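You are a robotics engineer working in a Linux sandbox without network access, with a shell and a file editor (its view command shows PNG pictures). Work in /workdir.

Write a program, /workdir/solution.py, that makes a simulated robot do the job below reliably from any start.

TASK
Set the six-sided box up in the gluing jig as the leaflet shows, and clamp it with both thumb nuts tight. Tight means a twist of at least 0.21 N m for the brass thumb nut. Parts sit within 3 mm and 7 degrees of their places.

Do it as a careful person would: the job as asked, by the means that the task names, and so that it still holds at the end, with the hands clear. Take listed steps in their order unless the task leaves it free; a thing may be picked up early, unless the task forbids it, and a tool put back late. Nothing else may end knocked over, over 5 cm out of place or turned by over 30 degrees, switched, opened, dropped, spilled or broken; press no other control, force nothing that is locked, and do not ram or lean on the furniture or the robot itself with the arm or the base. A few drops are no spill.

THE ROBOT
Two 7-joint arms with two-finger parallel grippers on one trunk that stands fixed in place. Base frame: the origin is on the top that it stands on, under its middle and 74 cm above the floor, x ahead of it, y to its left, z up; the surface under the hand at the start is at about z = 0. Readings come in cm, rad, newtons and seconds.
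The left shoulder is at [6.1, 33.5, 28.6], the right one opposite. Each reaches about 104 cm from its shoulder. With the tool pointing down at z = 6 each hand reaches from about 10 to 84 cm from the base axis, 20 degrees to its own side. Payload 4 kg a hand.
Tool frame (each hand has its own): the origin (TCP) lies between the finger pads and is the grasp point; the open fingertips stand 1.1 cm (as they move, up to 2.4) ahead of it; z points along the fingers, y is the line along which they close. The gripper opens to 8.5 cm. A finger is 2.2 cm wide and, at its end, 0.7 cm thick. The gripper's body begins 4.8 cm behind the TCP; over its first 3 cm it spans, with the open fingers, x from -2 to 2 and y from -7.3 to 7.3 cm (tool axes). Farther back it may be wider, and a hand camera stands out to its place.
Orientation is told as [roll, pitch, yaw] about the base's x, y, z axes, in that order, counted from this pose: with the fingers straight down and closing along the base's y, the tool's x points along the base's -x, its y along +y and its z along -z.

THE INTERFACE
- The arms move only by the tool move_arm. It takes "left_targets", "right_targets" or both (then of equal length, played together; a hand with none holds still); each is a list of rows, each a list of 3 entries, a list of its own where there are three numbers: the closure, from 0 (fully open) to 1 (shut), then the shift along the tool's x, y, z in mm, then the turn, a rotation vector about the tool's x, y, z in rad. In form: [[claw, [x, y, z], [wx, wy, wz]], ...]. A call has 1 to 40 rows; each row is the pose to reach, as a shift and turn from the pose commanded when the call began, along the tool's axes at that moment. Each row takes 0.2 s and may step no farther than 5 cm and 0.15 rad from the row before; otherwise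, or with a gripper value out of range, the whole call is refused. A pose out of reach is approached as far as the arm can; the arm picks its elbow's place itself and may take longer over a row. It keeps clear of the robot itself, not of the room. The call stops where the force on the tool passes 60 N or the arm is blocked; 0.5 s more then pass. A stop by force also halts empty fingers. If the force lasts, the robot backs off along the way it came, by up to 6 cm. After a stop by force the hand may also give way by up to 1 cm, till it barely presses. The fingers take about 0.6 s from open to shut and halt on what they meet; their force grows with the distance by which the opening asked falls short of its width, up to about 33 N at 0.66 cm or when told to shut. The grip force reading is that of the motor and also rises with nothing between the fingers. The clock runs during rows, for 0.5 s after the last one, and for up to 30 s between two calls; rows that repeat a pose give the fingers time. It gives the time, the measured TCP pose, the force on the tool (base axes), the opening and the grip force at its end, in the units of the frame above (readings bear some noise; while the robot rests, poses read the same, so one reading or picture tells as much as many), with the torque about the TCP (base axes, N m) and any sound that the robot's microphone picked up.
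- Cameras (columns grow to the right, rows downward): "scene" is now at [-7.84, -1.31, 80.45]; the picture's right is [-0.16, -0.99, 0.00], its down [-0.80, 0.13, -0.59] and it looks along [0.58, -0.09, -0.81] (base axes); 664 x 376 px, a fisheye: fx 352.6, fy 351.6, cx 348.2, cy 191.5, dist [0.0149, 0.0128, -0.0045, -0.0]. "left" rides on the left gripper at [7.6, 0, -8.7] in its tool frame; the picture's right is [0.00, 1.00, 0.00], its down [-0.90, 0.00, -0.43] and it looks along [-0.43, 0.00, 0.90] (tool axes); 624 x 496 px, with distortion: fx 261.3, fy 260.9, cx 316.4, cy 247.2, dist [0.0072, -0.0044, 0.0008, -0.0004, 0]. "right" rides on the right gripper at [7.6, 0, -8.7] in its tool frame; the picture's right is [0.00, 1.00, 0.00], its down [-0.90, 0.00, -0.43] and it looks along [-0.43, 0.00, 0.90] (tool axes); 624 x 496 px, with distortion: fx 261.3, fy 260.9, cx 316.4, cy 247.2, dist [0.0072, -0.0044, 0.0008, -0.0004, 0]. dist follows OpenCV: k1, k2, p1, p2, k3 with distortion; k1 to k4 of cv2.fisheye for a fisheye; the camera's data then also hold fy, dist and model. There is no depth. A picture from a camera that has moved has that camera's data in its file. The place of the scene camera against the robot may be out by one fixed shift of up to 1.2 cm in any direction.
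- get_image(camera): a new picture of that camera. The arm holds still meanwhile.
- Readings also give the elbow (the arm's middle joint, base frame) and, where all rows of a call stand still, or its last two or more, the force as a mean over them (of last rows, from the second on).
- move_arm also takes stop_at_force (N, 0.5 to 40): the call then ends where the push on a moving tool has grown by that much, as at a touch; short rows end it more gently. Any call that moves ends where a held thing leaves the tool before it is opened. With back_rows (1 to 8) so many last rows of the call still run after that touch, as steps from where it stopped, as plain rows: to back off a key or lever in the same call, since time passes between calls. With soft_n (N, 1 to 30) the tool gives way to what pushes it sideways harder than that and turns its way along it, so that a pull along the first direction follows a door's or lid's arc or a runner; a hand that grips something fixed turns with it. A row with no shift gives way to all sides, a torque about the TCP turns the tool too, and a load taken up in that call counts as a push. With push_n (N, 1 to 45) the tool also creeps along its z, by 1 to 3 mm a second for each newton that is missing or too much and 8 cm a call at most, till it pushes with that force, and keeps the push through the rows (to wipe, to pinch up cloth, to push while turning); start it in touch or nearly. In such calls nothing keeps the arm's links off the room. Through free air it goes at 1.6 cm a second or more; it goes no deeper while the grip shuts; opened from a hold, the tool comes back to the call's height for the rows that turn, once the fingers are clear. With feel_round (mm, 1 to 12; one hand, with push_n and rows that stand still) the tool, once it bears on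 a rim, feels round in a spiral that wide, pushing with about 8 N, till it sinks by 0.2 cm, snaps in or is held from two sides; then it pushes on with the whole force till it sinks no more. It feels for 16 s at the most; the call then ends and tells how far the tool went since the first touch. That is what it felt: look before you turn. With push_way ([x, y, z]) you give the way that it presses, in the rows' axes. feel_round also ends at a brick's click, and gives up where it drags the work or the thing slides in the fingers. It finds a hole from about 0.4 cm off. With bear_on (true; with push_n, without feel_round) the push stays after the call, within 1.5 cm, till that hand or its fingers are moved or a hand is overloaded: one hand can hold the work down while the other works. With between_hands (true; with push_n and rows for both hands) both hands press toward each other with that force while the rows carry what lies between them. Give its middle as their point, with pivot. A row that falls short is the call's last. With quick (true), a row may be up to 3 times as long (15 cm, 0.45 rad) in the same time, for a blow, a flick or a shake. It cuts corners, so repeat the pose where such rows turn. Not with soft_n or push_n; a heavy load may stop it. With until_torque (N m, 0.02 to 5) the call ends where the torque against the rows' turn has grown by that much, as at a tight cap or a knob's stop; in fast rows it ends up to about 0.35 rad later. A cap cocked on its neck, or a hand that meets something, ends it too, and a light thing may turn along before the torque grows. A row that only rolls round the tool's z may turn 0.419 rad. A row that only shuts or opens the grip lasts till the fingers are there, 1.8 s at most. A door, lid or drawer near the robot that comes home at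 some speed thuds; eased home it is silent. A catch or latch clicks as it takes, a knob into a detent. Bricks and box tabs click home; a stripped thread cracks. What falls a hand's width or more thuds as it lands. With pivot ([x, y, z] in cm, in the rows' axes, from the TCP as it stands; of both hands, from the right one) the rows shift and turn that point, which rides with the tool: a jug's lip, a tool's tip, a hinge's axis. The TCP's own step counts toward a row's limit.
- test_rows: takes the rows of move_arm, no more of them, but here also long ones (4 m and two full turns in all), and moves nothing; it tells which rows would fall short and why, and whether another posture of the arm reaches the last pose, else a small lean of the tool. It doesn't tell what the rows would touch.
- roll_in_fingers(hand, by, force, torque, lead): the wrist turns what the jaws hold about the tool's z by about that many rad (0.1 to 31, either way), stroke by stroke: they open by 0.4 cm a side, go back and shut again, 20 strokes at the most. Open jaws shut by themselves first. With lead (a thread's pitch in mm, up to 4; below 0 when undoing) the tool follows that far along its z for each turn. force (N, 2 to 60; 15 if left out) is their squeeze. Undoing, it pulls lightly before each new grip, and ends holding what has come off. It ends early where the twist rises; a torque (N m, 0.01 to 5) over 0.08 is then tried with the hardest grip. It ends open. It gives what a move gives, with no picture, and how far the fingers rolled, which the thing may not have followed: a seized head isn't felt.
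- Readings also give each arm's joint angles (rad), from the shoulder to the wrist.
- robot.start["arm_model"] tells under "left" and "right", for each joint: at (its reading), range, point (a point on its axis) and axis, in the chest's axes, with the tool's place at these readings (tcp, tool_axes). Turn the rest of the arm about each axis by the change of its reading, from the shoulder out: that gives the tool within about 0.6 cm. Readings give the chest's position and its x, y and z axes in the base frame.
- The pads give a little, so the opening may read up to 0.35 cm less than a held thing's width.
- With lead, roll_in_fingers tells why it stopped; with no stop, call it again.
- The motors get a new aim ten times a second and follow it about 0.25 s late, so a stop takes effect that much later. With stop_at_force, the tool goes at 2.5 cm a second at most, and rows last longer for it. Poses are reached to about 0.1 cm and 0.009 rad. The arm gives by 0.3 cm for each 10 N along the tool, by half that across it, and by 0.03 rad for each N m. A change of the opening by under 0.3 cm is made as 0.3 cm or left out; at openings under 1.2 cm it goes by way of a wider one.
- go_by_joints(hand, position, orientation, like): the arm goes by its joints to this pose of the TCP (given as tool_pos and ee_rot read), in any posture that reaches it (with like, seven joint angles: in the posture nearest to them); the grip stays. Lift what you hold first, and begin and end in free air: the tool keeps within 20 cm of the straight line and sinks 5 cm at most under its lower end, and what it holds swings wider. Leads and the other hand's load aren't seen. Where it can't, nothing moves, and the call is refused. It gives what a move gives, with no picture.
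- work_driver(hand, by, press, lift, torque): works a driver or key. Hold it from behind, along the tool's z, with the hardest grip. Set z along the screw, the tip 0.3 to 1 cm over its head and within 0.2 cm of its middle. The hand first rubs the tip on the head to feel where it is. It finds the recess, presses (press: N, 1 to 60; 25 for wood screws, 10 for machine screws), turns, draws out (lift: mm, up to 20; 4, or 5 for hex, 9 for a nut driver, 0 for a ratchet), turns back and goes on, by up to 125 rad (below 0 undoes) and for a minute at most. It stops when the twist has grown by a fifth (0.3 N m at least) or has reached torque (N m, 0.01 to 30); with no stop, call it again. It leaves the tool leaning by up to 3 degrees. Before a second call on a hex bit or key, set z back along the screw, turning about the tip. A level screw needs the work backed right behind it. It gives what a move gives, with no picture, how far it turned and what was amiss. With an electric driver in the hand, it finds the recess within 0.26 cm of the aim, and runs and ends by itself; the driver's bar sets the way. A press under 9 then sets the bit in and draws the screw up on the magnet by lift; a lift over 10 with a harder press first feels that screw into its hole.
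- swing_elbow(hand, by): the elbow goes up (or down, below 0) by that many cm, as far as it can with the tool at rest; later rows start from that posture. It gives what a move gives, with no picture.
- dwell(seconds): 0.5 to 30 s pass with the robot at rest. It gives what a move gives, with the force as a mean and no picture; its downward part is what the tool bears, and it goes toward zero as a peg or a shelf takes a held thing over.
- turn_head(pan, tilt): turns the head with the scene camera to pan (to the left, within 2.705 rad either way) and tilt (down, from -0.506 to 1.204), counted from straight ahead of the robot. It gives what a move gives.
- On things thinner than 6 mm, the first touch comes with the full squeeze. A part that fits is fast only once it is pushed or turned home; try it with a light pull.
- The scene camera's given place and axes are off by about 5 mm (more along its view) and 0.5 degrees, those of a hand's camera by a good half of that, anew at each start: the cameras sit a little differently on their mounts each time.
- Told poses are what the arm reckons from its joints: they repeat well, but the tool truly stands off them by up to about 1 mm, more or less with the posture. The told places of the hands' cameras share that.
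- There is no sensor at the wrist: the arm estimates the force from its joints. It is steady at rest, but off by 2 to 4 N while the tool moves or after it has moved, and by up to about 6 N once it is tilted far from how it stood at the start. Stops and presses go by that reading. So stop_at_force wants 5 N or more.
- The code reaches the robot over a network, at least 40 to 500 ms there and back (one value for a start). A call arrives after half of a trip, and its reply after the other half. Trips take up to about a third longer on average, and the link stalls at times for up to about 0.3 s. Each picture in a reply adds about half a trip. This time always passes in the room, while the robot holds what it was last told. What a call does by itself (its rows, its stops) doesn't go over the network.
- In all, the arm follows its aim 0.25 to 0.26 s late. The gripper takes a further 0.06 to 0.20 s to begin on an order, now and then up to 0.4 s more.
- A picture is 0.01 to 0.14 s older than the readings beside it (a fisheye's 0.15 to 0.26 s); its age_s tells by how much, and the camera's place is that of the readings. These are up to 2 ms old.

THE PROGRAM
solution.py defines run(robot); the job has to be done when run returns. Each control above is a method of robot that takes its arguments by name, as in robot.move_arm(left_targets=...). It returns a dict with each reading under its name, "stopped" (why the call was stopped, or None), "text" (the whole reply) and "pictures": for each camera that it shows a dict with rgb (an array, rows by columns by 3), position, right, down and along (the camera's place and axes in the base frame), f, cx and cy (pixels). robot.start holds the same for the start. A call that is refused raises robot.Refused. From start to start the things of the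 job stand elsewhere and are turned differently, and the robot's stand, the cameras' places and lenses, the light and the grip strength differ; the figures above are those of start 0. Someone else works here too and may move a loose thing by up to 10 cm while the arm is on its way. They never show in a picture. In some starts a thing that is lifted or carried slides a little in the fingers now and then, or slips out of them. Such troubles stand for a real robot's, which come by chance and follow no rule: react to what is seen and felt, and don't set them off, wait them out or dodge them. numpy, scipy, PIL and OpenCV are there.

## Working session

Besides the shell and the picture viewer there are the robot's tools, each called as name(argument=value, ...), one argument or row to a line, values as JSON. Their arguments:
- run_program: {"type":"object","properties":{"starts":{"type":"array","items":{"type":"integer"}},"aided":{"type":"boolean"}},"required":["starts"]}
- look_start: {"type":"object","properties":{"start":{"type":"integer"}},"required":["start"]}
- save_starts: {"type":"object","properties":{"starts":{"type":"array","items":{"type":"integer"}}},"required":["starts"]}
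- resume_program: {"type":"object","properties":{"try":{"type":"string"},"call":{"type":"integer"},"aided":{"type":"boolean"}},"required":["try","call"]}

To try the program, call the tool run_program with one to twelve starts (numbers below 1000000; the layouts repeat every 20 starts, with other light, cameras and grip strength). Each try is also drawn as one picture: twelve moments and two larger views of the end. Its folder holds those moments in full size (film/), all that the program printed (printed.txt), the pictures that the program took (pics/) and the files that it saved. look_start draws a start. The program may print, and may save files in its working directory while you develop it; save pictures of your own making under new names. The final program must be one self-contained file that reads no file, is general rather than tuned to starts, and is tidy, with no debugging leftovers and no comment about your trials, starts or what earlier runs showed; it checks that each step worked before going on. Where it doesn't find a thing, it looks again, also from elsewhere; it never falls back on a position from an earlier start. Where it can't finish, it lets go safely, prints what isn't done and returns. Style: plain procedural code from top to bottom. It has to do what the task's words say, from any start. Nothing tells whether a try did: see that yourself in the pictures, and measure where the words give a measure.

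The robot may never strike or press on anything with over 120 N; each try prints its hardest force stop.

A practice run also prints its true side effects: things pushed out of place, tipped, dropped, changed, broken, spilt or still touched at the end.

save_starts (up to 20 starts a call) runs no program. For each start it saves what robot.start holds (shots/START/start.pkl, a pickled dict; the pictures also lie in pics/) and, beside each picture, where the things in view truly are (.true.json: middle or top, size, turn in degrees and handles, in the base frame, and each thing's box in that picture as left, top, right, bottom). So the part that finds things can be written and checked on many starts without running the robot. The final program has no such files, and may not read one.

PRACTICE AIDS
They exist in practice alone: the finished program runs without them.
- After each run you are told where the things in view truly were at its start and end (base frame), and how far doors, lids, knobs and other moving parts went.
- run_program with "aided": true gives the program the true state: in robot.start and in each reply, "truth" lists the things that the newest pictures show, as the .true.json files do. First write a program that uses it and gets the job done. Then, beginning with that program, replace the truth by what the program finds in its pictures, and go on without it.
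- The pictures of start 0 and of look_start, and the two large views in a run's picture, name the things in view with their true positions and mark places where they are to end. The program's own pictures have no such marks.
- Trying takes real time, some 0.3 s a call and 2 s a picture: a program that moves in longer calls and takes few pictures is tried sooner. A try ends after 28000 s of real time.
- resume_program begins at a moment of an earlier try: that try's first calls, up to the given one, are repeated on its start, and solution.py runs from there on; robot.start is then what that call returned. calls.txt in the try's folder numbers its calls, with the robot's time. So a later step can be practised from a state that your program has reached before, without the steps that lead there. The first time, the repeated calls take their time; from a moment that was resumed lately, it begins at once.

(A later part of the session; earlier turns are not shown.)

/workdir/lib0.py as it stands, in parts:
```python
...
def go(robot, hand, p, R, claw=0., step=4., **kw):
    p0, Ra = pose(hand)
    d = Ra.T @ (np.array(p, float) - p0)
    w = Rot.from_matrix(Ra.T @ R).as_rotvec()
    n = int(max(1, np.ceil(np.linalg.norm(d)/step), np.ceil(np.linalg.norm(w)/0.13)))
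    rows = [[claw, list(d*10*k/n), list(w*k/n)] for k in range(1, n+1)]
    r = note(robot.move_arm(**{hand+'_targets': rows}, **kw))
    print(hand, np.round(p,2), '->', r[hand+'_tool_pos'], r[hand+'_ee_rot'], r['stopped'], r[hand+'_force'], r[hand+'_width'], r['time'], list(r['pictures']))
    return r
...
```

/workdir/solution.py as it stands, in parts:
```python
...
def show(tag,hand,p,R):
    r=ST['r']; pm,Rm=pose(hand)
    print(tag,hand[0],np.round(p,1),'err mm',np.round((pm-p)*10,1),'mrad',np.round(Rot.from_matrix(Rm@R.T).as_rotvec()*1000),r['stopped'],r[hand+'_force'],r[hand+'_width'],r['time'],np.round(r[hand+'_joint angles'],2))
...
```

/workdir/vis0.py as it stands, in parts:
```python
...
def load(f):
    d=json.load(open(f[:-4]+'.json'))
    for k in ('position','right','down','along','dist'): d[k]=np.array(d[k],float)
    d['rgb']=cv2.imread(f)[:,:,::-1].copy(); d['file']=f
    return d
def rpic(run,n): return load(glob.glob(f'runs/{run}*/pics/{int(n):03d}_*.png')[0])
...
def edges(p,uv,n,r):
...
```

View /workdir/v/a.png

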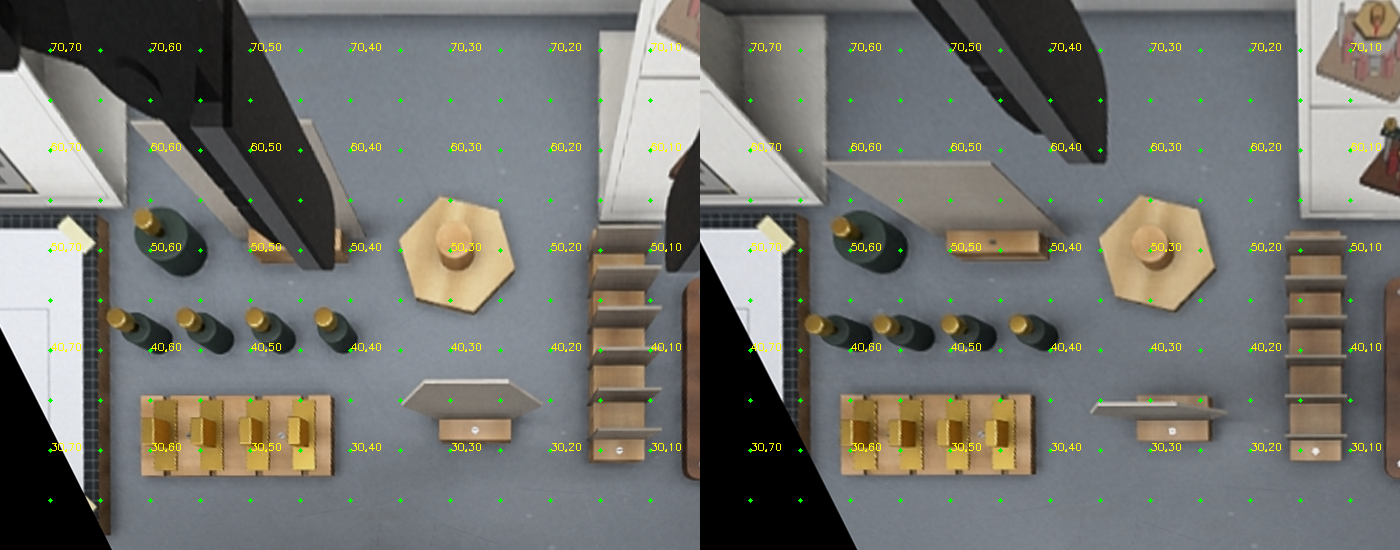

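```bash
mkdir -p /workdir/src; cd /workdir/src; cat > a_geo.py <<'E'
"""Sets the six-sided box up in the gluing jig and clamps it with both thumb nuts.

The leaflet's order: six walls, six corner blocks, bottom board, pressing pad, clamp bar, two nuts.
Every part is found by fitting its edges to pictures of the hand cameras, measured again in the
fingers, set in its place by feel and then checked by eye.

Lengths are in cm and angles in degrees (joints in rad). A pose is a 4 x 4 matrix. Once the jig is
found, poses are told in its frame: the origin on the bench under its middle, x away from the robot,
the studs along y.
"""
import functools
import itertools

import cv2
import numpy as np
from numpy.linalg import inv, norm
from scipy.spatial.transform import Rotation


# ---------------------------------------------------------------- geometry

def frame(x=0.0, y=0.0, z=0.0, yaw=0.0, pitch=0.0, roll=0.0):
    pose = np.eye(4)
    pose[:3, :3] = Rotation.from_euler("xyz", [roll, pitch, yaw], degrees=True).as_matrix()
    pose[:3, 3] = x, y, z
    return pose


def twist(vector):
    """The pose given by a shift and a rotation vector."""
    pose = np.eye(4)
    pose[:3, :3] = cv2.Rodrigues(np.array(vector[3:], float))[0]
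    pose[:3, 3] = vector[:3]
    return pose


def untwist(pose):
    return np.r_[pose[:3, 3], Rotation.from_matrix(pose[:3, :3]).as_rotvec()]


def moved(pose, points):
    return np.asarray(points, float) @ pose[:3, :3].T + pose[:3, 3]


def raised(pose, by):
    return frame(z=by) @ pose


def gap(one, other):
    """How far two poses are apart: the distance and the angle."""
    step = untwist(inv(one) @ other)
    return norm(step[:3]), np.degrees(norm(step[3:]))


def box(x, y, z):
    """A box from its ranges, as its middle's pose and its half sizes."""
    low, high = np.array([x, y, z], float).T
    return frame(*(low + high) / 2), (high - low) / 2


def placed(pose, boxes):
    return [(pose @ middle, half) for middle, half in boxes]


def corners(boxes):
    signs = np.array(list(itertools.product((-1, 1), repeat=3)))
    return np.vstack([moved(middle, signs * half) for middle, half in boxes])


def skin(boxes, step=0.7):
    """Points all over the faces of boxes."""
    points = []
    for middle, half in boxes:
        axes = [np.linspace(-1, 1, int(2 * size / step) + 2) for size in half]
        grid = np.stack(np.meshgrid(*axes), -1).reshape(-1, 3)
        points.append(moved(middle, grid[np.abs(grid).max(1) == 1] * half))
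    return np.vstack(points)


def distance(points, boxes):
    """Each point's distance from the nearest box, below 0 inside one."""
    nearest = np.full(len(points), 99.0)
    for middle, half in boxes:
        out = np.abs((points - middle[:3, 3]) @ middle[:3, :3]) - half
        nearest = np.minimum(nearest, norm(np.maximum(out, 0), axis=1) + np.minimum(out.max(1), 0))
    return nearest


def polygon(radius, sides):
    turn = np.arange(sides) * 2 * np.pi / sides
    return radius * np.c_[np.cos(turn), np.sin(turn)]


def hexagon(half_width):
    return polygon(half_width / np.cos(np.pi / 6), 6)


def oblong(half_x, half_y):
    return np.array([(half_x, half_y), (-half_x, half_y), (-half_x, -half_y), (half_x, -half_y)])


def hex_boxes(half_width, z):
    side = half_width * np.tan(np.pi / 6)
    slab = box((-side, side), (-half_width, half_width), z)
    return [(frame(yaw=yaw) @ slab[0], slab[1]) for yaw in (0, 60, 120)]


def solid(layers, step):
    """Samples of the edges of a solid whose outline is given at several heights.

    A row holds a point, the edge's direction and the normals of the two faces that meet there.
    """
    rings = [np.c_[outline, np.full(len(outline), z)] for z, outline in layers]
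    count = len(rings[0])
    sides = [np.cross(np.roll(low, -1, 0) - low, high - low) for low, high in zip(rings, rings[1:])]
    faces = [np.tile([0, 0, -1.0], (count, 1))] + [side / norm(side, axis=1)[:, None] for side in sides]
    faces.append(-faces[0])
    lines = [(ring[i], ring[(i + 1) % count], faces[k][i], faces[k + 1][i])
             for k, ring in enumerate(rings) for i in range(count)]
    lines += [(rings[k][i], rings[k + 1][i], faces[k + 1][i - 1], faces[k + 1][i])
              for k in range(len(sides)) for i in range(count)]
    rows = []
    for start, end, one, other in lines:
        length = norm(end - start)
        number = max(1, round(length / step))
        rows += [np.r_[start + (end - start) * (i + 0.5) / number, (end - start) / length, one, other]
                 for i in range(number)]
    return np.array(rows)


def rim(outline, z, step, facing=1):
    """Samples of an outline that shows from above (or from below, with facing -1)."""
    rows = solid([(z - 1, outline), (z, outline)], step)
    rows = rows[rows[:, 2] == z]
    rows[:, 6:9] = rows[:, 9:12] = 0, 0, facing
    return rows


def turned(pose, rows):
    """Edge samples carried to a pose."""
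    rows = (rows.reshape(-1, 3) @ pose[:3, :3].T).reshape(-1, 12)
    rows[:, :3] += pose[:3, 3]
    return rows


# ---------------------------------------------------------------- the jig, the parts and the bench

STUD_Y, STUD_TOP, WALL_TOP = 9.8, 11.2, 5.7
SIDES = [frame(yaw=30 + 60 * k) for k in range(6)]
TIPS = [frame(yaw=60 * k) for k in range(6)]

JIG_EDGES = np.vstack(
    [rim(hexagon(4.83), 2.6, 0.7), rim(oblong(10, 12.5), 1.2, 2.5)]
    + [turned(side @ frame(5.845), rim(oblong(0.38, 1.22), 2.6, 0.7)) for side in SIDES]
    + [turned(frame(y=y), rim(polygon(radius, sides), z, 1))
       for y in (-STUD_Y, STUD_Y) for radius, sides, z in ((0.3, 6, STUD_TOP), (0.82, 12, 8.95))])


def block_outline(apex):
    tip = -apex - 0.75
    return np.array([(0.9, 0.9), (0.5, 1.3), (tip, 1.3), (-apex, 0), (tip, -1.3), (0.5, -1.3), (0.9, -0.9)])


def holes(radius, height, places=(0,)):
    return np.vstack([turned(frame(x), rim(polygon(radius, 12), z, 1, facing))
                      for x in places for z, facing in ((0, -1), (height, 1))])


# A part's frame lies in the middle of its foot (a block's at its hole, with the notch toward -x).
EDGES = {
    "wall": solid([(0, oblong(2.85, 0.15)), (4.5, oblong(2.85, 0.15))], 0.3),
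    "block": np.vstack([solid([(0, block_outline(1.2)), (5.05, block_outline(1.2)),
                               (5.5, block_outline(0.98))], 0.4), holes(0.4, 5.5)]),
    "board": solid([(0, hexagon(5.3)), (0.3, hexagon(5.3))], 0.5),
    "pad": np.vstack([solid([(0, hexagon(5.2)), (0.9, hexagon(5.2))], 0.6), rim(polygon(1.78, 20), 2.9, 1)]),
    "bar": np.vstack([solid([(0, oblong(11.5, 1.3)), (1.3, oblong(11.5, 1.3))], 0.6),
                      holes(0.45, 1.3, (-STUD_Y, STUD_Y))]),
    "nut": np.vstack([solid([(0, polygon(1.485, 24)), (1.7, polygon(1.485, 24))], 0.45), holes(0.4, 1.7)]),
}
BOXES = {
    "wall": [box((-2.85, 2.85), (-0.15, 0.15), (0, 4.5))],
    "block": [box((-1.95, 0.9), (-1.3, 1.3), (0, 5.5))],
    "board": hex_boxes(5.3, (0, 0.3)),
    "pad": hex_boxes(5.2, (0, 0.9)) + hex_boxes(1.7, (0.9, 2.9)),
    "bar": [box((-11.5, 11.5), (-1.3, 1.3), (0, 1.3))],
    "nut": hex_boxes(1.4, (0, 1.7)),
}
SEATS = {
    "wall": [side @ frame(5.15, 0, 1.2, yaw=90) for side in SIDES],
    "block": [tip @ frame(7.4, 0, 1.2) for tip in TIPS],
    "board": [frame(z=WALL_TOP)],
    "pad": [frame(z=6.0)],
    "bar": [frame(z=8.9, yaw=90)],
    "nut": [frame(0, y, 10.2) for y in (-STUD_Y, STUD_Y)],
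}
HAND = {"wall": "left", "block": "right", "board": "left", "pad": "left", "bar": "right", "nut": "right"}
OTHER = {"left": "right", "right": "left"}

# What is fixed to the bench with the jig, as zones to keep out of.
BENCH_TOP = [box((-44, 40), (-65, 120), (-20, 0))]
JIG_BOXES = (
    [box((-10, 10), (-12.5, 12.5), (0, 1.2))] + hex_boxes(4.9, (1.2, 2.6))
    + [(side @ frame(5.8, 0, 1.9), np.array([0.45, 1.2, 0.7])) for side in SIDES]
    + [(tip @ frame(7.4, 0, 2.9), np.array([0.35, 0.35, 1.7])) for tip in TIPS]
    + [box((-r, r), (y - r, y + r), (1.2, top))
       for y in (-STUD_Y, STUD_Y) for r, top in ((0.8, 9), (0.4, STUD_TOP))])
ROOM_BOXES = [
    box((-8.1, 14.1), (17, 22), (0, 2)),                                        # rack of the walls
    box((-6.2, -1.8), (30, 37), (0, 2)),                                        # holder of the board
    (frame(16, pitch=29) @ frame(4, 0, 15.3), np.array([4, 21.3, 15.3])),       # leaflet
    box((24, 36), (-21.3, 21.3), (0, 15)),                                      # its stand
    box((-11, 19), (44.3, 120), (0, 12)),                                       # the neighbouring kit
    box((17, 37), (68, 120), (0, 27)),                                          # its leaflet
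    box((-60, 60), (-90, -63), (0, 150)),                                       # side wall
    box((37.3, 60), (-90, 120), (0, 150)),                                      # back wall
]
E
cat > b_arm.py <<'E'


# ---------------------------------------------------------------- what is known while the job runs

STATE = {}


def begin(robot):
    STATE.clear()
    STATE.update(robot=robot, reading=robot.start, model=robot.start["arm_model"],
                 chest=np.array(robot.start["chest position"], float), jig_known=False,
                 loose={kind: [] for kind in SEATS}, seated={kind: {} for kind in SEATS})
    for hand in OTHER:
        STATE[hand] = {"jig": np.eye(4), "mount_error": np.eye(4), "aim": None, "load": None, "bench_colour": None,
                       "opening": reading(hand, "width")}
        STATE[hand]["mount"] = inv(tool(hand)) @ camera_pose(robot.start["pictures"][hand])


def reading(hand, name):
    return STATE["reading"][f"{hand}_{name}"]


def command(control, **arguments):
    """Calls a control of the robot, keeps its readings and tells why it stopped, if it did."""
    try:
        STATE["reading"] = getattr(STATE["robot"], control)(**arguments)
    except STATE["robot"].Refused as refusal:
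        return f"refused: {refusal}"
    return STATE["reading"]["stopped"]


def obstacles(without=None):
    """The boxes of all that stands on the bench, the robot's own feet included."""
    feet = [box((-10, 6), (-5.5, 5.5), (0, 90))]
    feet += [box((1.2, 10.8), (y - 4.8, y + 4.8), (0, 24)) for y in (-33, 33)]
    boxes = placed(inv(STATE["right"]["jig"]), feet)
    if STATE["jig_known"]:
        boxes += JIG_BOXES + ROOM_BOXES
    for kind in SEATS:
        for pose in STATE["loose"][kind] + list(STATE["seated"][kind].values()):
            if pose is not without:
                boxes += placed(pose, BOXES[kind])
    return boxes


# ---------------------------------------------------------------- the arms

DOWN = np.diag([-1.0, 1.0, -1.0, 1.0])
JOINT_LIMITS = np.array([2.8, 2.0, 2.8, 2.43, 2.0, 1.92, 2.8])


def tool_at(x, y, z, heading, lean=0.0):
    """A pose of the tool with the fingers down. Its camera looks toward the heading; lean tips the wrist that way."""
    return frame(x, y, z, yaw=heading, pitch=lean) @ DOWN


def tool(hand):
    told = frame(*reading(hand, "tool_pos"), *np.degrees(reading(hand, "ee_rot"))[::-1]) @ DOWN
    return inv(STATE[hand]["jig"]) @ told


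def joints(hand):
    return np.array(reading(hand, "joint angles"), float)


def forward(hand, angles):
    """The tool's pose at these joint angles, and a point and the direction of each joint's axis."""
    model = STATE["model"][hand]
    pose = inv(STATE[hand]["jig"])
    pose[:3, 3] += pose[:3, :3] @ STATE["chest"]
    points, axes = [], []
    for axis, point, turn in zip(np.array(model["axis"]), np.array(model["point"]), angles - model["at"]):
        points.append(moved(pose, point))
        axes.append(pose[:3, :3] @ axis)
        step = twist(np.r_[0, 0, 0, axis / norm(axis) * turn])
        step[:3, 3] = point - step[:3, :3] @ point
        pose = pose @ step
    end = np.eye(4)
    end[:3, :3], end[:3, 3] = np.transpose(model["tool_axes"]), model["tcp"]
    return pose @ end, np.array(points), np.array(axes)


def posture(hand, pose):
    """Joint angles for a pose with the elbow upright over the line from shoulder to wrist, or None."""
    told = STATE[hand]["jig"] @ pose
    out = moved(told, [0, 0, -31]) - STATE["chest"] - STATE["model"][hand]["point"][1]
    if not 25 < norm(out) < 72:
        return None
    swing = np.arctan2(out[1], out[0]) * np.sign(STATE["model"][hand]["axis"][0][2])
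    elbow = np.arccos((out @ out - 42.1 ** 2 - 31.4 ** 2) / (2 * 42.1 * 31.4))
    shoulder = np.arccos(out[2] / norm(out)) - np.arcsin(31.4 * np.sin(elbow) / norm(out))
    angles = np.array([swing, shoulder, 0, elbow, 0, 0, 0])
    _, _, axes = forward(hand, angles)
    forearm = axes[4] * np.sign(axes[4] @ (inv(STATE[hand]["jig"])[:3, :3] @ out + [0, 0, -20]))
    bend = np.cross(forearm, pose[:3, 2])
    angles[4] = np.arctan(np.cross(axes[5], bend) @ axes[4] / (axes[5] @ bend + 1e-9))
    angles[5] = np.arctan2(forward(hand, angles)[2][5] @ bend, forearm @ pose[:3, 2])
    reached, _, axes = forward(hand, angles)
    angles[6] = np.arctan2(np.cross(reached[:3, 0], pose[:3, 0]) @ axes[6], reached[:3, 0] @ pose[:3, 0])
    for _ in range(20):
        reached, points, axes = forward(hand, angles)
        turn = cv2.Rodrigues(pose[:3, :3] @ reached[:3, :3].T)[0].ravel()
        error = np.r_[(pose - reached)[:3, 3] / 30, turn]
        if np.abs(error).max() < 2e-3:
            return angles if np.all(np.abs(angles) < JOINT_LIMITS) else None
        slopes = np.r_[np.cross(axes, reached[:3, 3] - points).T / 30, axes.T]
        slopes[:, 2] *= 0.05
        angles += slopes.T @ np.linalg.solve(slopes @ slopes.T + 2e-4 * np.eye(6), error)
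    return None


def fingertip(opening):
    """How far the fingertips stand ahead of the tool's origin."""
    return np.sqrt(5.75 ** 2 - (opening / 2 - 0.55) ** 2) - 3.3


@functools.lru_cache(maxsize=None)
def fingers(opening):
    """The boxes of the fingers and their linkage in the tool's frame."""
    inner, tip = opening / 2, fingertip(opening)
    knuckle = np.interp(opening, [0, 2.6, 4.3, 8.5], [5.7, 6.1, 6.3, 6.4]), np.interp(opening, [0, 8.5], [-6.2, -8.7])
    boxes = [box((-1.1, 1.1), (inner, inner + 0.75), (tip - 0.7, tip)),
             box((-1.1, 1.1), (inner, inner + 1.3), (tip - 4.2, tip - 0.7)),
             box((-1.4, 1.4), (inner, inner + 3.1), (tip - 5.5, tip - 4.2))]
    for start, end, half_width in (((inner + 2.5, tip - 5), knuckle, 1.2), ((inner + 0.7, tip - 4.6), (1.3, -7.7), 1.95)):
        (y, z), (dy, dz) = np.add(start, end) / 2, np.subtract(end, start)
        boxes.append((frame(0, y, z, roll=np.degrees(np.arctan2(dz, dy))),
                      np.array([half_width, np.hypot(dy, dz) / 2 + 0.4, 0.65])))
    return boxes + placed(frame(yaw=180), boxes)


@functools.lru_cache(maxsize=None)
def hand_balls(opening):
    """The hand as balls (x, y, z, radius) in the tool's frame: fingers, body, camera and wrist."""
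    points = skin(fingers(opening))
    body = [(0, -2, -8.3, 2.3), (0, 2, -8.3, 2.3), (0, 0, -12.5, 4.5), (-3.8, 0, -10.2, 2.9), (8.3, 0, -10, 2.6),
            (5.2, 0, -11.8, 1.6), (0, 0, -17, 4.5), (5, -2, -17.5, 3.2), (5, 2, -17.5, 3.2), (0, 0, -22, 4.8),
            (0, 0, -27, 5), (0, 0, -31, 6)]
    return np.vstack([np.c_[points, np.zeros(len(points))], body])


def arm_balls(hand, angles):
    _, points, _ = forward(hand, angles)
    line = np.vstack([np.linspace(points[1], points[3], 9), np.linspace(points[3], points[5], 7)])
    return np.c_[line, np.full(len(line), 5.5)]


def clearance(hand, pose, opening, boxes, angles=None):
    """The least distance of the hand from the boxes; with joint angles, of the arm and from the other arm too."""
    balls = hand_balls(round(opening, 1)).copy()
    balls[:, :3] = moved(pose, balls[:, :3])
    near = [one for one in boxes if norm(one[0][:3, 3] - pose[:3, 3]) < norm(one[1]) + 14]
    thin = balls[:, 3] == 0
    least = distance(balls[thin, :3], near).min()
    thick = balls[~thin] if angles is None else np.vstack([balls[~thin], arm_balls(hand, angles)[3:]])
    least = min(least, (distance(thick[:, :3], boxes) - thick[:, 3]).min())
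    return min(least, (thick[:, 2] - thick[:, 3]).min())


def arms_apart(hand, pose, angles):
    """The least distance between this arm, in the given posture, and the other one as it stands."""
    both = []
    for side, at, posed in ((hand, pose, angles), (OTHER[hand], tool(OTHER[hand]), joints(OTHER[hand]))):
        balls = np.vstack([hand_balls(0.0)[-12:], (0, 0, -3, 6)])
        balls[:, :3] = moved(at, balls[:, :3])
        both.append(np.vstack([balls, arm_balls(side, posed)]))
    one, other = both
    return (norm(one[:, None, :3] - other[:, :3], axis=2) - one[:, None, 3] - other[:, 3]).min()


def aim(hand):
    """The pose that the hand was last told to take."""
    told = STATE[hand]["aim"]
    return tool(hand) if told is None else inv(STATE[hand]["jig"]) @ told


def play(hand, poses, **options):
    """Runs poses as rows of move_arm and tells why the arm stopped, if it did."""
    claw = 1 - min(STATE[hand]["opening"], 8.5) / 8.5
    for first in range(0, len(poses), 40):
        chunk = poses[first:first + 40]
        back = inv(aim(hand))
        steps = [untwist(back @ pose) for pose in chunk]
        rows = [[claw, (step[:3] * 10).tolist(), step[3:].tolist()] for step in steps]
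        stopped = command("move_arm", **{f"{hand}_targets": rows}, **options)
        lost = stopped or gap(tool(hand), chunk[-1])[0] > 1
        STATE[hand]["aim"] = None if lost else STATE[hand]["jig"] @ chunk[-1]
        STATE[hand]["astray"] = bool(lost or STATE[hand].get("astray"))
        if lost:
            return stopped or "fell short"
    return None


def line(start, end, pace, turn=7.0):
    """Poses on the straight way from one pose to another, at most pace and turn apart."""
    length, angle = gap(start, end)
    step = untwist(inv(start) @ end)
    count = int(max(length / pace, angle / turn)) + 1
    return [start @ twist(step * k / count) for k in range(1, count + 1)]


def slide(hand, pose, pace=2.0, **options):
    return play(hand, line(aim(hand), pose, pace) + [pose], **options)


def set_opening(hand, opening):
    STATE[hand]["opening"] = opening
    play(hand, [aim(hand)] * 2)
    return reading(hand, "width")


def jump(hand, pose, angles):
    """Goes by the joints to a pose and a posture."""
    told = STATE[hand]["jig"] @ pose
    orientation = Rotation.from_matrix((told @ DOWN)[:3, :3]).as_euler("xyz")
    stopped = command("go_by_joints", hand=hand, position=told[:3, 3].tolist(), orientation=orientation.tolist(),
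                      like=angles.tolist())
    STATE[hand].update(aim=None if stopped else told, astray=bool(stopped))
    return stopped


def route(hand, pose, level):
    """A way to a pose that first rises to a level, crosses over by the joints and then sinks, with its clearance."""
    start = aim(hand)
    top_start, top_end = (raised(one, max(0, level - one[2, 3])) for one in (start, pose))
    first = joints(hand) if top_start[2, 3] == start[2, 3] else posture(hand, top_start)
    last = posture(hand, top_end)
    if first is None or last is None or np.abs(first - joints(hand))[4:].max() > 1:
        return -99, []
    sweep = [first + (last - first) * k / 16 for k in range(17)]
    across = [forward(hand, angles)[0] for angles in sweep]
    boxes, load = obstacles(), STATE[hand]["load"]
    least = 99
    for at, angles in zip(across[1:], sweep[1:]):
        least = min(least, clearance(hand, at, reading(hand, "width"), boxes, angles), arms_apart(hand, at, angles))
        if load:
            least = min(least, distance(skin(placed(at @ load["grip"], BOXES[load["kind"]]), 1.0), boxes).min())
    steps = np.array([gap(one, other) for one, other in zip(across, across[1:])]).max(0)
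    count = int(max(steps[0] / 3.2, steps[1] / 7) * 16) + 1
    shares = np.cumsum(np.r_[0.4, 0.8, np.ones(count - 1), 0.8, 0.4])
    poses = line(start, top_start, 3) if top_start[2, 3] > start[2, 3] else []
    for share in shares / shares[-1]:
        error = untwist(inv(across[0]) @ top_start) * (1 - share) + untwist(inv(across[-1]) @ top_end) * share
        poses.append(forward(hand, first + (last - first) * share)[0] @ twist(error))
    return least, poses + line(top_end, pose, 3)


def travel(hand, pose):
    """Takes the hand to a pose in free air, over all that is in the way. Tells whether it got there."""
    angles = posture(hand, pose)
    if angles is None:
        return False
    best = (-99, [])
    for level in (0, 15, 19, 23, 28, 34, 42):
        best = max(best, route(hand, pose, level), key=lambda way: way[0])
        if best[0] > 1.2:
            break
    if best[0] < 0.2:
        return False
    load = STATE[hand]["load"]
    if play(hand, best[1]) not in (None, "fell short") or (load and not still_held(hand)):
        return False
    off = gap(tool(hand), pose)
    if STATE[hand]["astray"] or off[0] > 0.15 or off[1] > 0.7 or np.abs(joints(hand) - angles)[[2, 3, 6]].max() > 0.3:
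        return jump(hand, pose, angles) is None
    return True


def still_held(hand):
    return abs(reading(hand, "width") - STATE[hand]["load"]["width"]) < max(0.12, 0.2 * STATE[hand]["load"]["width"])
E
cat > c_see.py <<'E'


# ---------------------------------------------------------------- pictures

def camera_pose(picture):
    pose = np.eye(4)
    axes = np.transpose([picture["right"], picture["down"], picture["along"]])
    pose[:3, :3], pose[:3, 3] = Rotation.from_matrix(axes).as_matrix(), picture["position"]
    return pose


def look(hand):
    return as_view(hand, STATE["robot"].get_image(camera=hand)["pictures"][hand], reading(hand, "width"))


def as_view(hand, picture, opening):
    """A picture with what the fitting needs: its lens, the slopes of its colours and where the fingers hide things."""
    image = np.asarray(picture["rgb"], np.float32)
    view = {"hand": hand, "told": camera_pose(picture), "image": cv2.GaussianBlur(image, (0, 0), 0.6),
            "lens": (picture["f"], picture["fy"], picture["cx"], picture["cy"], *picture["dist"][:4])}
    soft = cv2.GaussianBlur(image, (0, 0), 1.0)
    dx, dy = (cv2.Sobel(soft, cv2.CV_32F, *order, scale=1 / 8) for order in ((1, 0), (0, 1)))
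    view["slopes"] = cv2.GaussianBlur(np.dstack([dx * dx, dx * dy, dy * dy]).reshape(*dx.shape[:2], 3, 3).sum(3),
                                      (0, 0), 0.7)
    view["free"] = np.zeros(image.shape[:2], np.float32)
    view["free"][4:int(picture["cy"] + 0.62 * picture["fy"]), 4:-4] = 999
    into_camera = inv(STATE[hand]["mount"] @ STATE[hand]["mount_error"])
    shadows = [moved(into_camera, corners([(middle, half + 0.12)])) for middle, half in fingers(round(opening, 1))]
    for points in sorted(shadows, key=lambda one: -norm(one, axis=1).min()):
        hull = cv2.convexHull(np.round(to_pixels(view, points)).astype(np.int32))
        cv2.fillConvexPoly(view["free"], hull, float(norm(points, axis=1).min()))
    return view


def eye(view):
    """Where the camera truly was."""
    return inv(STATE[view["hand"]]["jig"]) @ view["told"] @ STATE[view["hand"]]["mount_error"]


def tool_of(view):
    return inv(STATE[view["hand"]]["jig"]) @ view["told"] @ inv(STATE[view["hand"]]["mount"])


def to_pixels(view, points):
    """Points in the camera's frame as columns and rows."""
    fx, fy, cx, cy, k1, k2, p1, p2 = view["lens"]
    depth = np.maximum(points[..., 2], 0.5)
    x, y = points[..., 0] / depth, points[..., 1] / depth
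    r2 = np.minimum(x * x + y * y, 3)
    gain = 1 + r2 * (k1 + r2 * k2)
    return np.stack([fx * (x * gain + 2 * p1 * x * y + p2 * (r2 + 2 * x * x)) + cx,
                     fy * (y * gain + 2 * p2 * x * y + p1 * (r2 + 2 * y * y)) + cy], -1)


def sample(image, pixels):
    column = np.clip(pixels[..., 0] + 0.5, 0, image.shape[1] - 1).astype(int)
    return image[np.clip(pixels[..., 1] + 0.5, 0, image.shape[0] - 1).astype(int), column]


def in_sight(view, points, rows):
    """For edge samples in the camera's frame: their pixels, their normals there and which of them show."""
    pixels = to_pixels(view, points)
    along = rows[:, 3:5] * points[..., 2:] - points[..., :2] * rows[:, 5:6]
    across = along[..., ::-1] * [1, -1] / (norm(along, axis=-1, keepdims=True) + 1e-9)
    one, other = (points * rows[:, 6:9]).sum(-1) < 0, (points * rows[:, 9:12]).sum(-1) < 0
    bend = (rows[:, 6:9] * rows[:, 9:12]).sum(1)
    rounded = (bend > 0.9) & (np.abs(rows[:, 6:9] - rows[:, 9:12]).max(1) > 1e-3)
    facing = np.where(rounded, one != other, (one | other) & ((bend < 0.99) | (np.abs(bend) > 0.9999)))
    free = (norm(points, axis=-1) < sample(view["free"], pixels)) & (points[..., 2] > 1)
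    return pixels, across, facing & free, facing


def nearest_edges(view, pixels, across, reach):
    """Looks across each sample for the steepest change of colour: how far off it is, and whether there is one."""
    steps = np.arange(-reach - 1, reach + 1.01, 0.5)
    profile = 0
    for side in (-1.2, 0, 1.2):
        spots = (pixels + side * across[:, ::-1] * [1, -1])[:, None] + steps[:, None] * across[:, None]
        profile = profile + cv2.remap(view["image"], spots.astype(np.float32), None, cv2.INTER_LINEAR) / 3
    slope, steps = norm(profile[:, 2:] - profile[:, :-2], axis=2), steps[2:-2]
    before, here, after = slope[:, :-2], slope[:, 1:-1], slope[:, 2:]
    peaks = np.where((here >= before) & (here >= after) & (here > 3.5), np.sqrt(here), 0)
    best = np.arange(len(pixels)), np.argmax(peaks * np.exp(-(steps / reach) ** 2), 1)
    bow = np.minimum(before[best] - 2 * here[best] + after[best], -1e-6)
    return steps[best[1]] + 0.25 * (before[best] - after[best]) / bow, peaks[best] > 0


def fit(views, edges, pose, slack, pivot=None, reaches=(4, 2.5, 1.5, 1.5), mount_slack=(0,) * 6):
    """Moves a shape from its guessed pose till its edges lie on those of the pictures.

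    slack tells how far it may be off, along and about the pivot's axes. Gives the pose, the share of
    its visible edges that were found and the change of the camera's mount.
    """
    pivot = frame(*pose[:3, 3]) if pivot is None else pivot
    sigma = np.r_[slack[:3], np.radians(slack[3:]), mount_slack[:3], np.radians(mount_slack[3:])]
    free, change = np.flatnonzero(sigma), np.zeros(12)
    eyes, rest = [eye(view) for view in views], inv(pivot) @ pose

    def relative(camera, change):
        return inv(camera @ twist(change[6:])) @ pivot @ twist(change[:6]) @ rest

    def misses(change):
        return np.concatenate([((to_pixels(view, moved(relative(camera, change), points)) - target) * across).sum(1)
                               for view, camera, points, target, across in matches])

    for reach in reaches:
        matches, visible = [], 0
        for view, camera in zip(views, eyes):
            rows = turned(relative(camera, change), edges)
            pixels, across, shown, _ = in_sight(view, rows[:, :3], rows)
            if shown.any():
                pixels, across, visible = pixels[shown], across[shown], visible + shown.sum()
                shift, found = nearest_edges(view, pixels, across, reach)
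                matches.append((view, camera, edges[shown][found, :3],
                                (pixels + shift[:, None] * across)[found], across[found]))
        if visible < 8:
            return pose, 0.0, np.eye(4)
        for _ in range(3):
            error = misses(change)
            slopes = np.transpose([(misses(change + 1e-4 * np.eye(12)[k]) - error) / 1e-4 for k in free])
            weighted = slopes.T * 4 / (1 + (3.5 * error / reach) ** 2)
            change[free] -= np.linalg.solve(weighted @ slopes + np.diag(sigma[free] ** -2.0),
                                            weighted @ error + change[free] / sigma[free] ** 2)
    return pivot @ twist(change[:6]) @ rest, (np.abs(misses(change)) < 0.8).sum() / visible, twist(change[6:])


def scan(view, edges, pose, shifts):
    """How well the picture's edges match a shape at a pose, for each of many shifts of it."""
    into_camera = inv(eye(view))
    rows = turned(into_camera @ pose, edges)
    scores = []
    for chunk in np.array_split(shifts @ into_camera[:3, :3].T, len(shifts) // 1500 + 1):
        pixels, across, shown, facing = in_sight(view, rows[:, :3] + chunk[:, None], rows)
        xx, xy, yy = np.moveaxis(sample(view["slopes"], pixels), -1, 0)
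        steep = xx * across[..., 0] ** 2 + 2 * xy * across[..., 0] * across[..., 1] + yy * across[..., 1] ** 2
        strength = np.maximum(np.sqrt(np.abs(steep)) - np.sqrt(np.abs(xx + yy - steep)), 0)
        scores.append((shown * strength / (strength + 5)).sum(1) / np.maximum(shown.sum(1), 0.5 * facing.sum(1) + 1))
    return np.concatenate(scores)


def thinned(edges, count=140):
    return edges[np.random.default_rng(0).permutation(len(edges))[:count]]


def grid(xs, ys, zs=(0,)):
    return np.stack(np.meshgrid(xs, ys, zs), -1).reshape(-1, 3).astype(float)


def span(reach, step):
    count = int(reach / step)
    return np.arange(-count, count + 1) * step


def tinted(view, tint):
    """Where the picture may show a material, judged by its colour against the bench's."""
    if tint not in view:
        bench = STATE[view["hand"]]["bench_colour"]
        red, green, blue = np.moveaxis(np.log((cv2.GaussianBlur(view["image"], (0, 0), 1) + 4) / (bench + 4)), -1, 0)
        warm, yellow = red - green, green - blue
        mask = {"red": (warm > 0.45) & (yellow < 0.25),
                "brass": (yellow > 0.5) | ((green > 0.3) & (yellow > 0.15) & (warm < 0.08)),
                "green": (warm < -0.04) & (yellow > 0.02) & (yellow < 0.3) | (green < -0.45) & (warm < 0.05),
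                "wood": (yellow > 0.15) & (warm > -0.02) & (warm < 0.4) & (green > -0.3),
                "card": (yellow > 0.06) & (yellow < 0.32) & (warm > 0) & (warm < 0.25)}[tint]
        view[tint] = cv2.morphologyEx(mask.astype(np.uint8), cv2.MORPH_CLOSE, np.ones((5, 5))) > 0
    return view[tint]
E
cat > ../build.sh <<'E'
#!/bin/sh
# build.sh [extra dev files]
cd /workdir/src; cat [a-h]_*.py "$@" > ../solution.py; cd ..; python3 -m py_compile solution.py
E
chmod +x ../build.sh; cd ..; ./build.sh; cat > t1.py <<'E'
import pickle,time,types
from solution import *
d=pickle.load(open('shots/0/start.pkl','rb'))
begin(types.SimpleNamespace(start=d))
np.set_printoptions(precision=2,suppress=True,linewidth=150)
print(STATE['left']['mount'],STATE['right']['mount'])
for h,a in [('right',(37,-6,24,-90)),('left',(35,10,22,180)),('right',(35,-8,30,90,-40)),('right',(35,-25,30,180,10)),('right',(15.4,-34,6,0,35)),('right',(15.4,-34,6,180,-35)),('right',(15.4,-34,6,90,45)),('left',(60,10,8,30,30)),('left',(30,10,8,90,30))]:
    t=time.time(); q=posture(h,tool_at(*a)); print(h,a,q,time.time()-t)
    if q is not None: print('   ',gap(forward(h,q)[0],tool_at(*a)))
from vis0 import rpic
STATE['right']['jig']=frame(37,-6)
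views=[as_view('right',rpic('003',n),8.5) for n in (4,6,8,11,22)]
t=time.time()
P,s,M=fit(views,JIG_EDGES,np.eye(4),(1,1,.1,.1,.1,2),reaches=(7,5,3,2,1.5,1.5),mount_slack=(.3,.3,.3,.3,.3,.3)); print(untwist(P).round(3),s,untwist(M).round(4)*10,time.time()-t)
STATE['right']['mount_error']=M
v=as_view('right',rpic('003',6),8.5); im=v['image'].copy(); im[v['free']<999,1]+=60
cv2.imwrite('v/a.png',im[:,:,::-1])
E
python3 t1.py
```

```text
[[-0.   -0.9  -0.43  7.65]
 [ 1.   -0.   -0.    0.11]
 [-0.   -0.43  0.9  -8.62]
 [ 0.    0.    0.    1.  ]] [[-0.   -0.9  -0.43  7.69]
 [ 1.   -0.   -0.   -0.12]
 [ 0.   -0.43  0.9  -8.7 ]
 [ 0.    0.    0.    1.  ]]
right (37, -6, 24, -90) [ 0.71  0.31  0.    1.71 -0.    1.12  0.86] 0.001954793930053711
    (np.float64(0.009221007135890557), np.float64(0.016318519545638035))
left (35, 10, 22, 180) [ 0.67  0.25  0.    1.88 -0.    1.02 -0.67] 0.0015468597412109375
    (np.float64(0.009781902672880155), np.float64(0.02069718851177577))
right (35, -8, 30, 90, -40) [ 0.17  0.07  0.    2.07 -0.82  1.04 -1.3 ] 0.0016791820526123047
    (np.float64(0.02937919360098089), np.float64(0.050045425064921496))
right (35, -25, 30, 180, 10) [ 0.32 -0.12  0.    2.01  0.06  1.09 -0.35] 0.0029637813568115234
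    (np.float64(0.05274076458333542), np.float64(0.10036226935856475))
right (15.4, -34, 6, 0, 35) None 0.0018448829650878906
right (15.4, -34, 6, 180, -35) None 0.0018796920776367188
right (15.4, -34, 6, 90, 45) None 6.818771362304688e-05
left (60, 10, 8, 30, 30) [ 0.22  1.19  0.    0.68 -0.35  1.66  2.43] 0.0017483234405517578
    (np.float64(0.004784417516567325), np.float64(0.0053243203342715605))
left (30, 10, 8, 90, 30) None 0.001859426498413086
[ 0.05 -0.   -0.03 -0.   -0.   -0.  ] 0.8788627935723115 [ 3.79 -0.72 -0.61 -0.03 -0.01 -0.02] 0.13857674598693848[ WARN:0@1.125] global loadsave.cpp:1063 imwrite_ Unsupported depth image for selected encoder is fallbacked to CV_8U.
```

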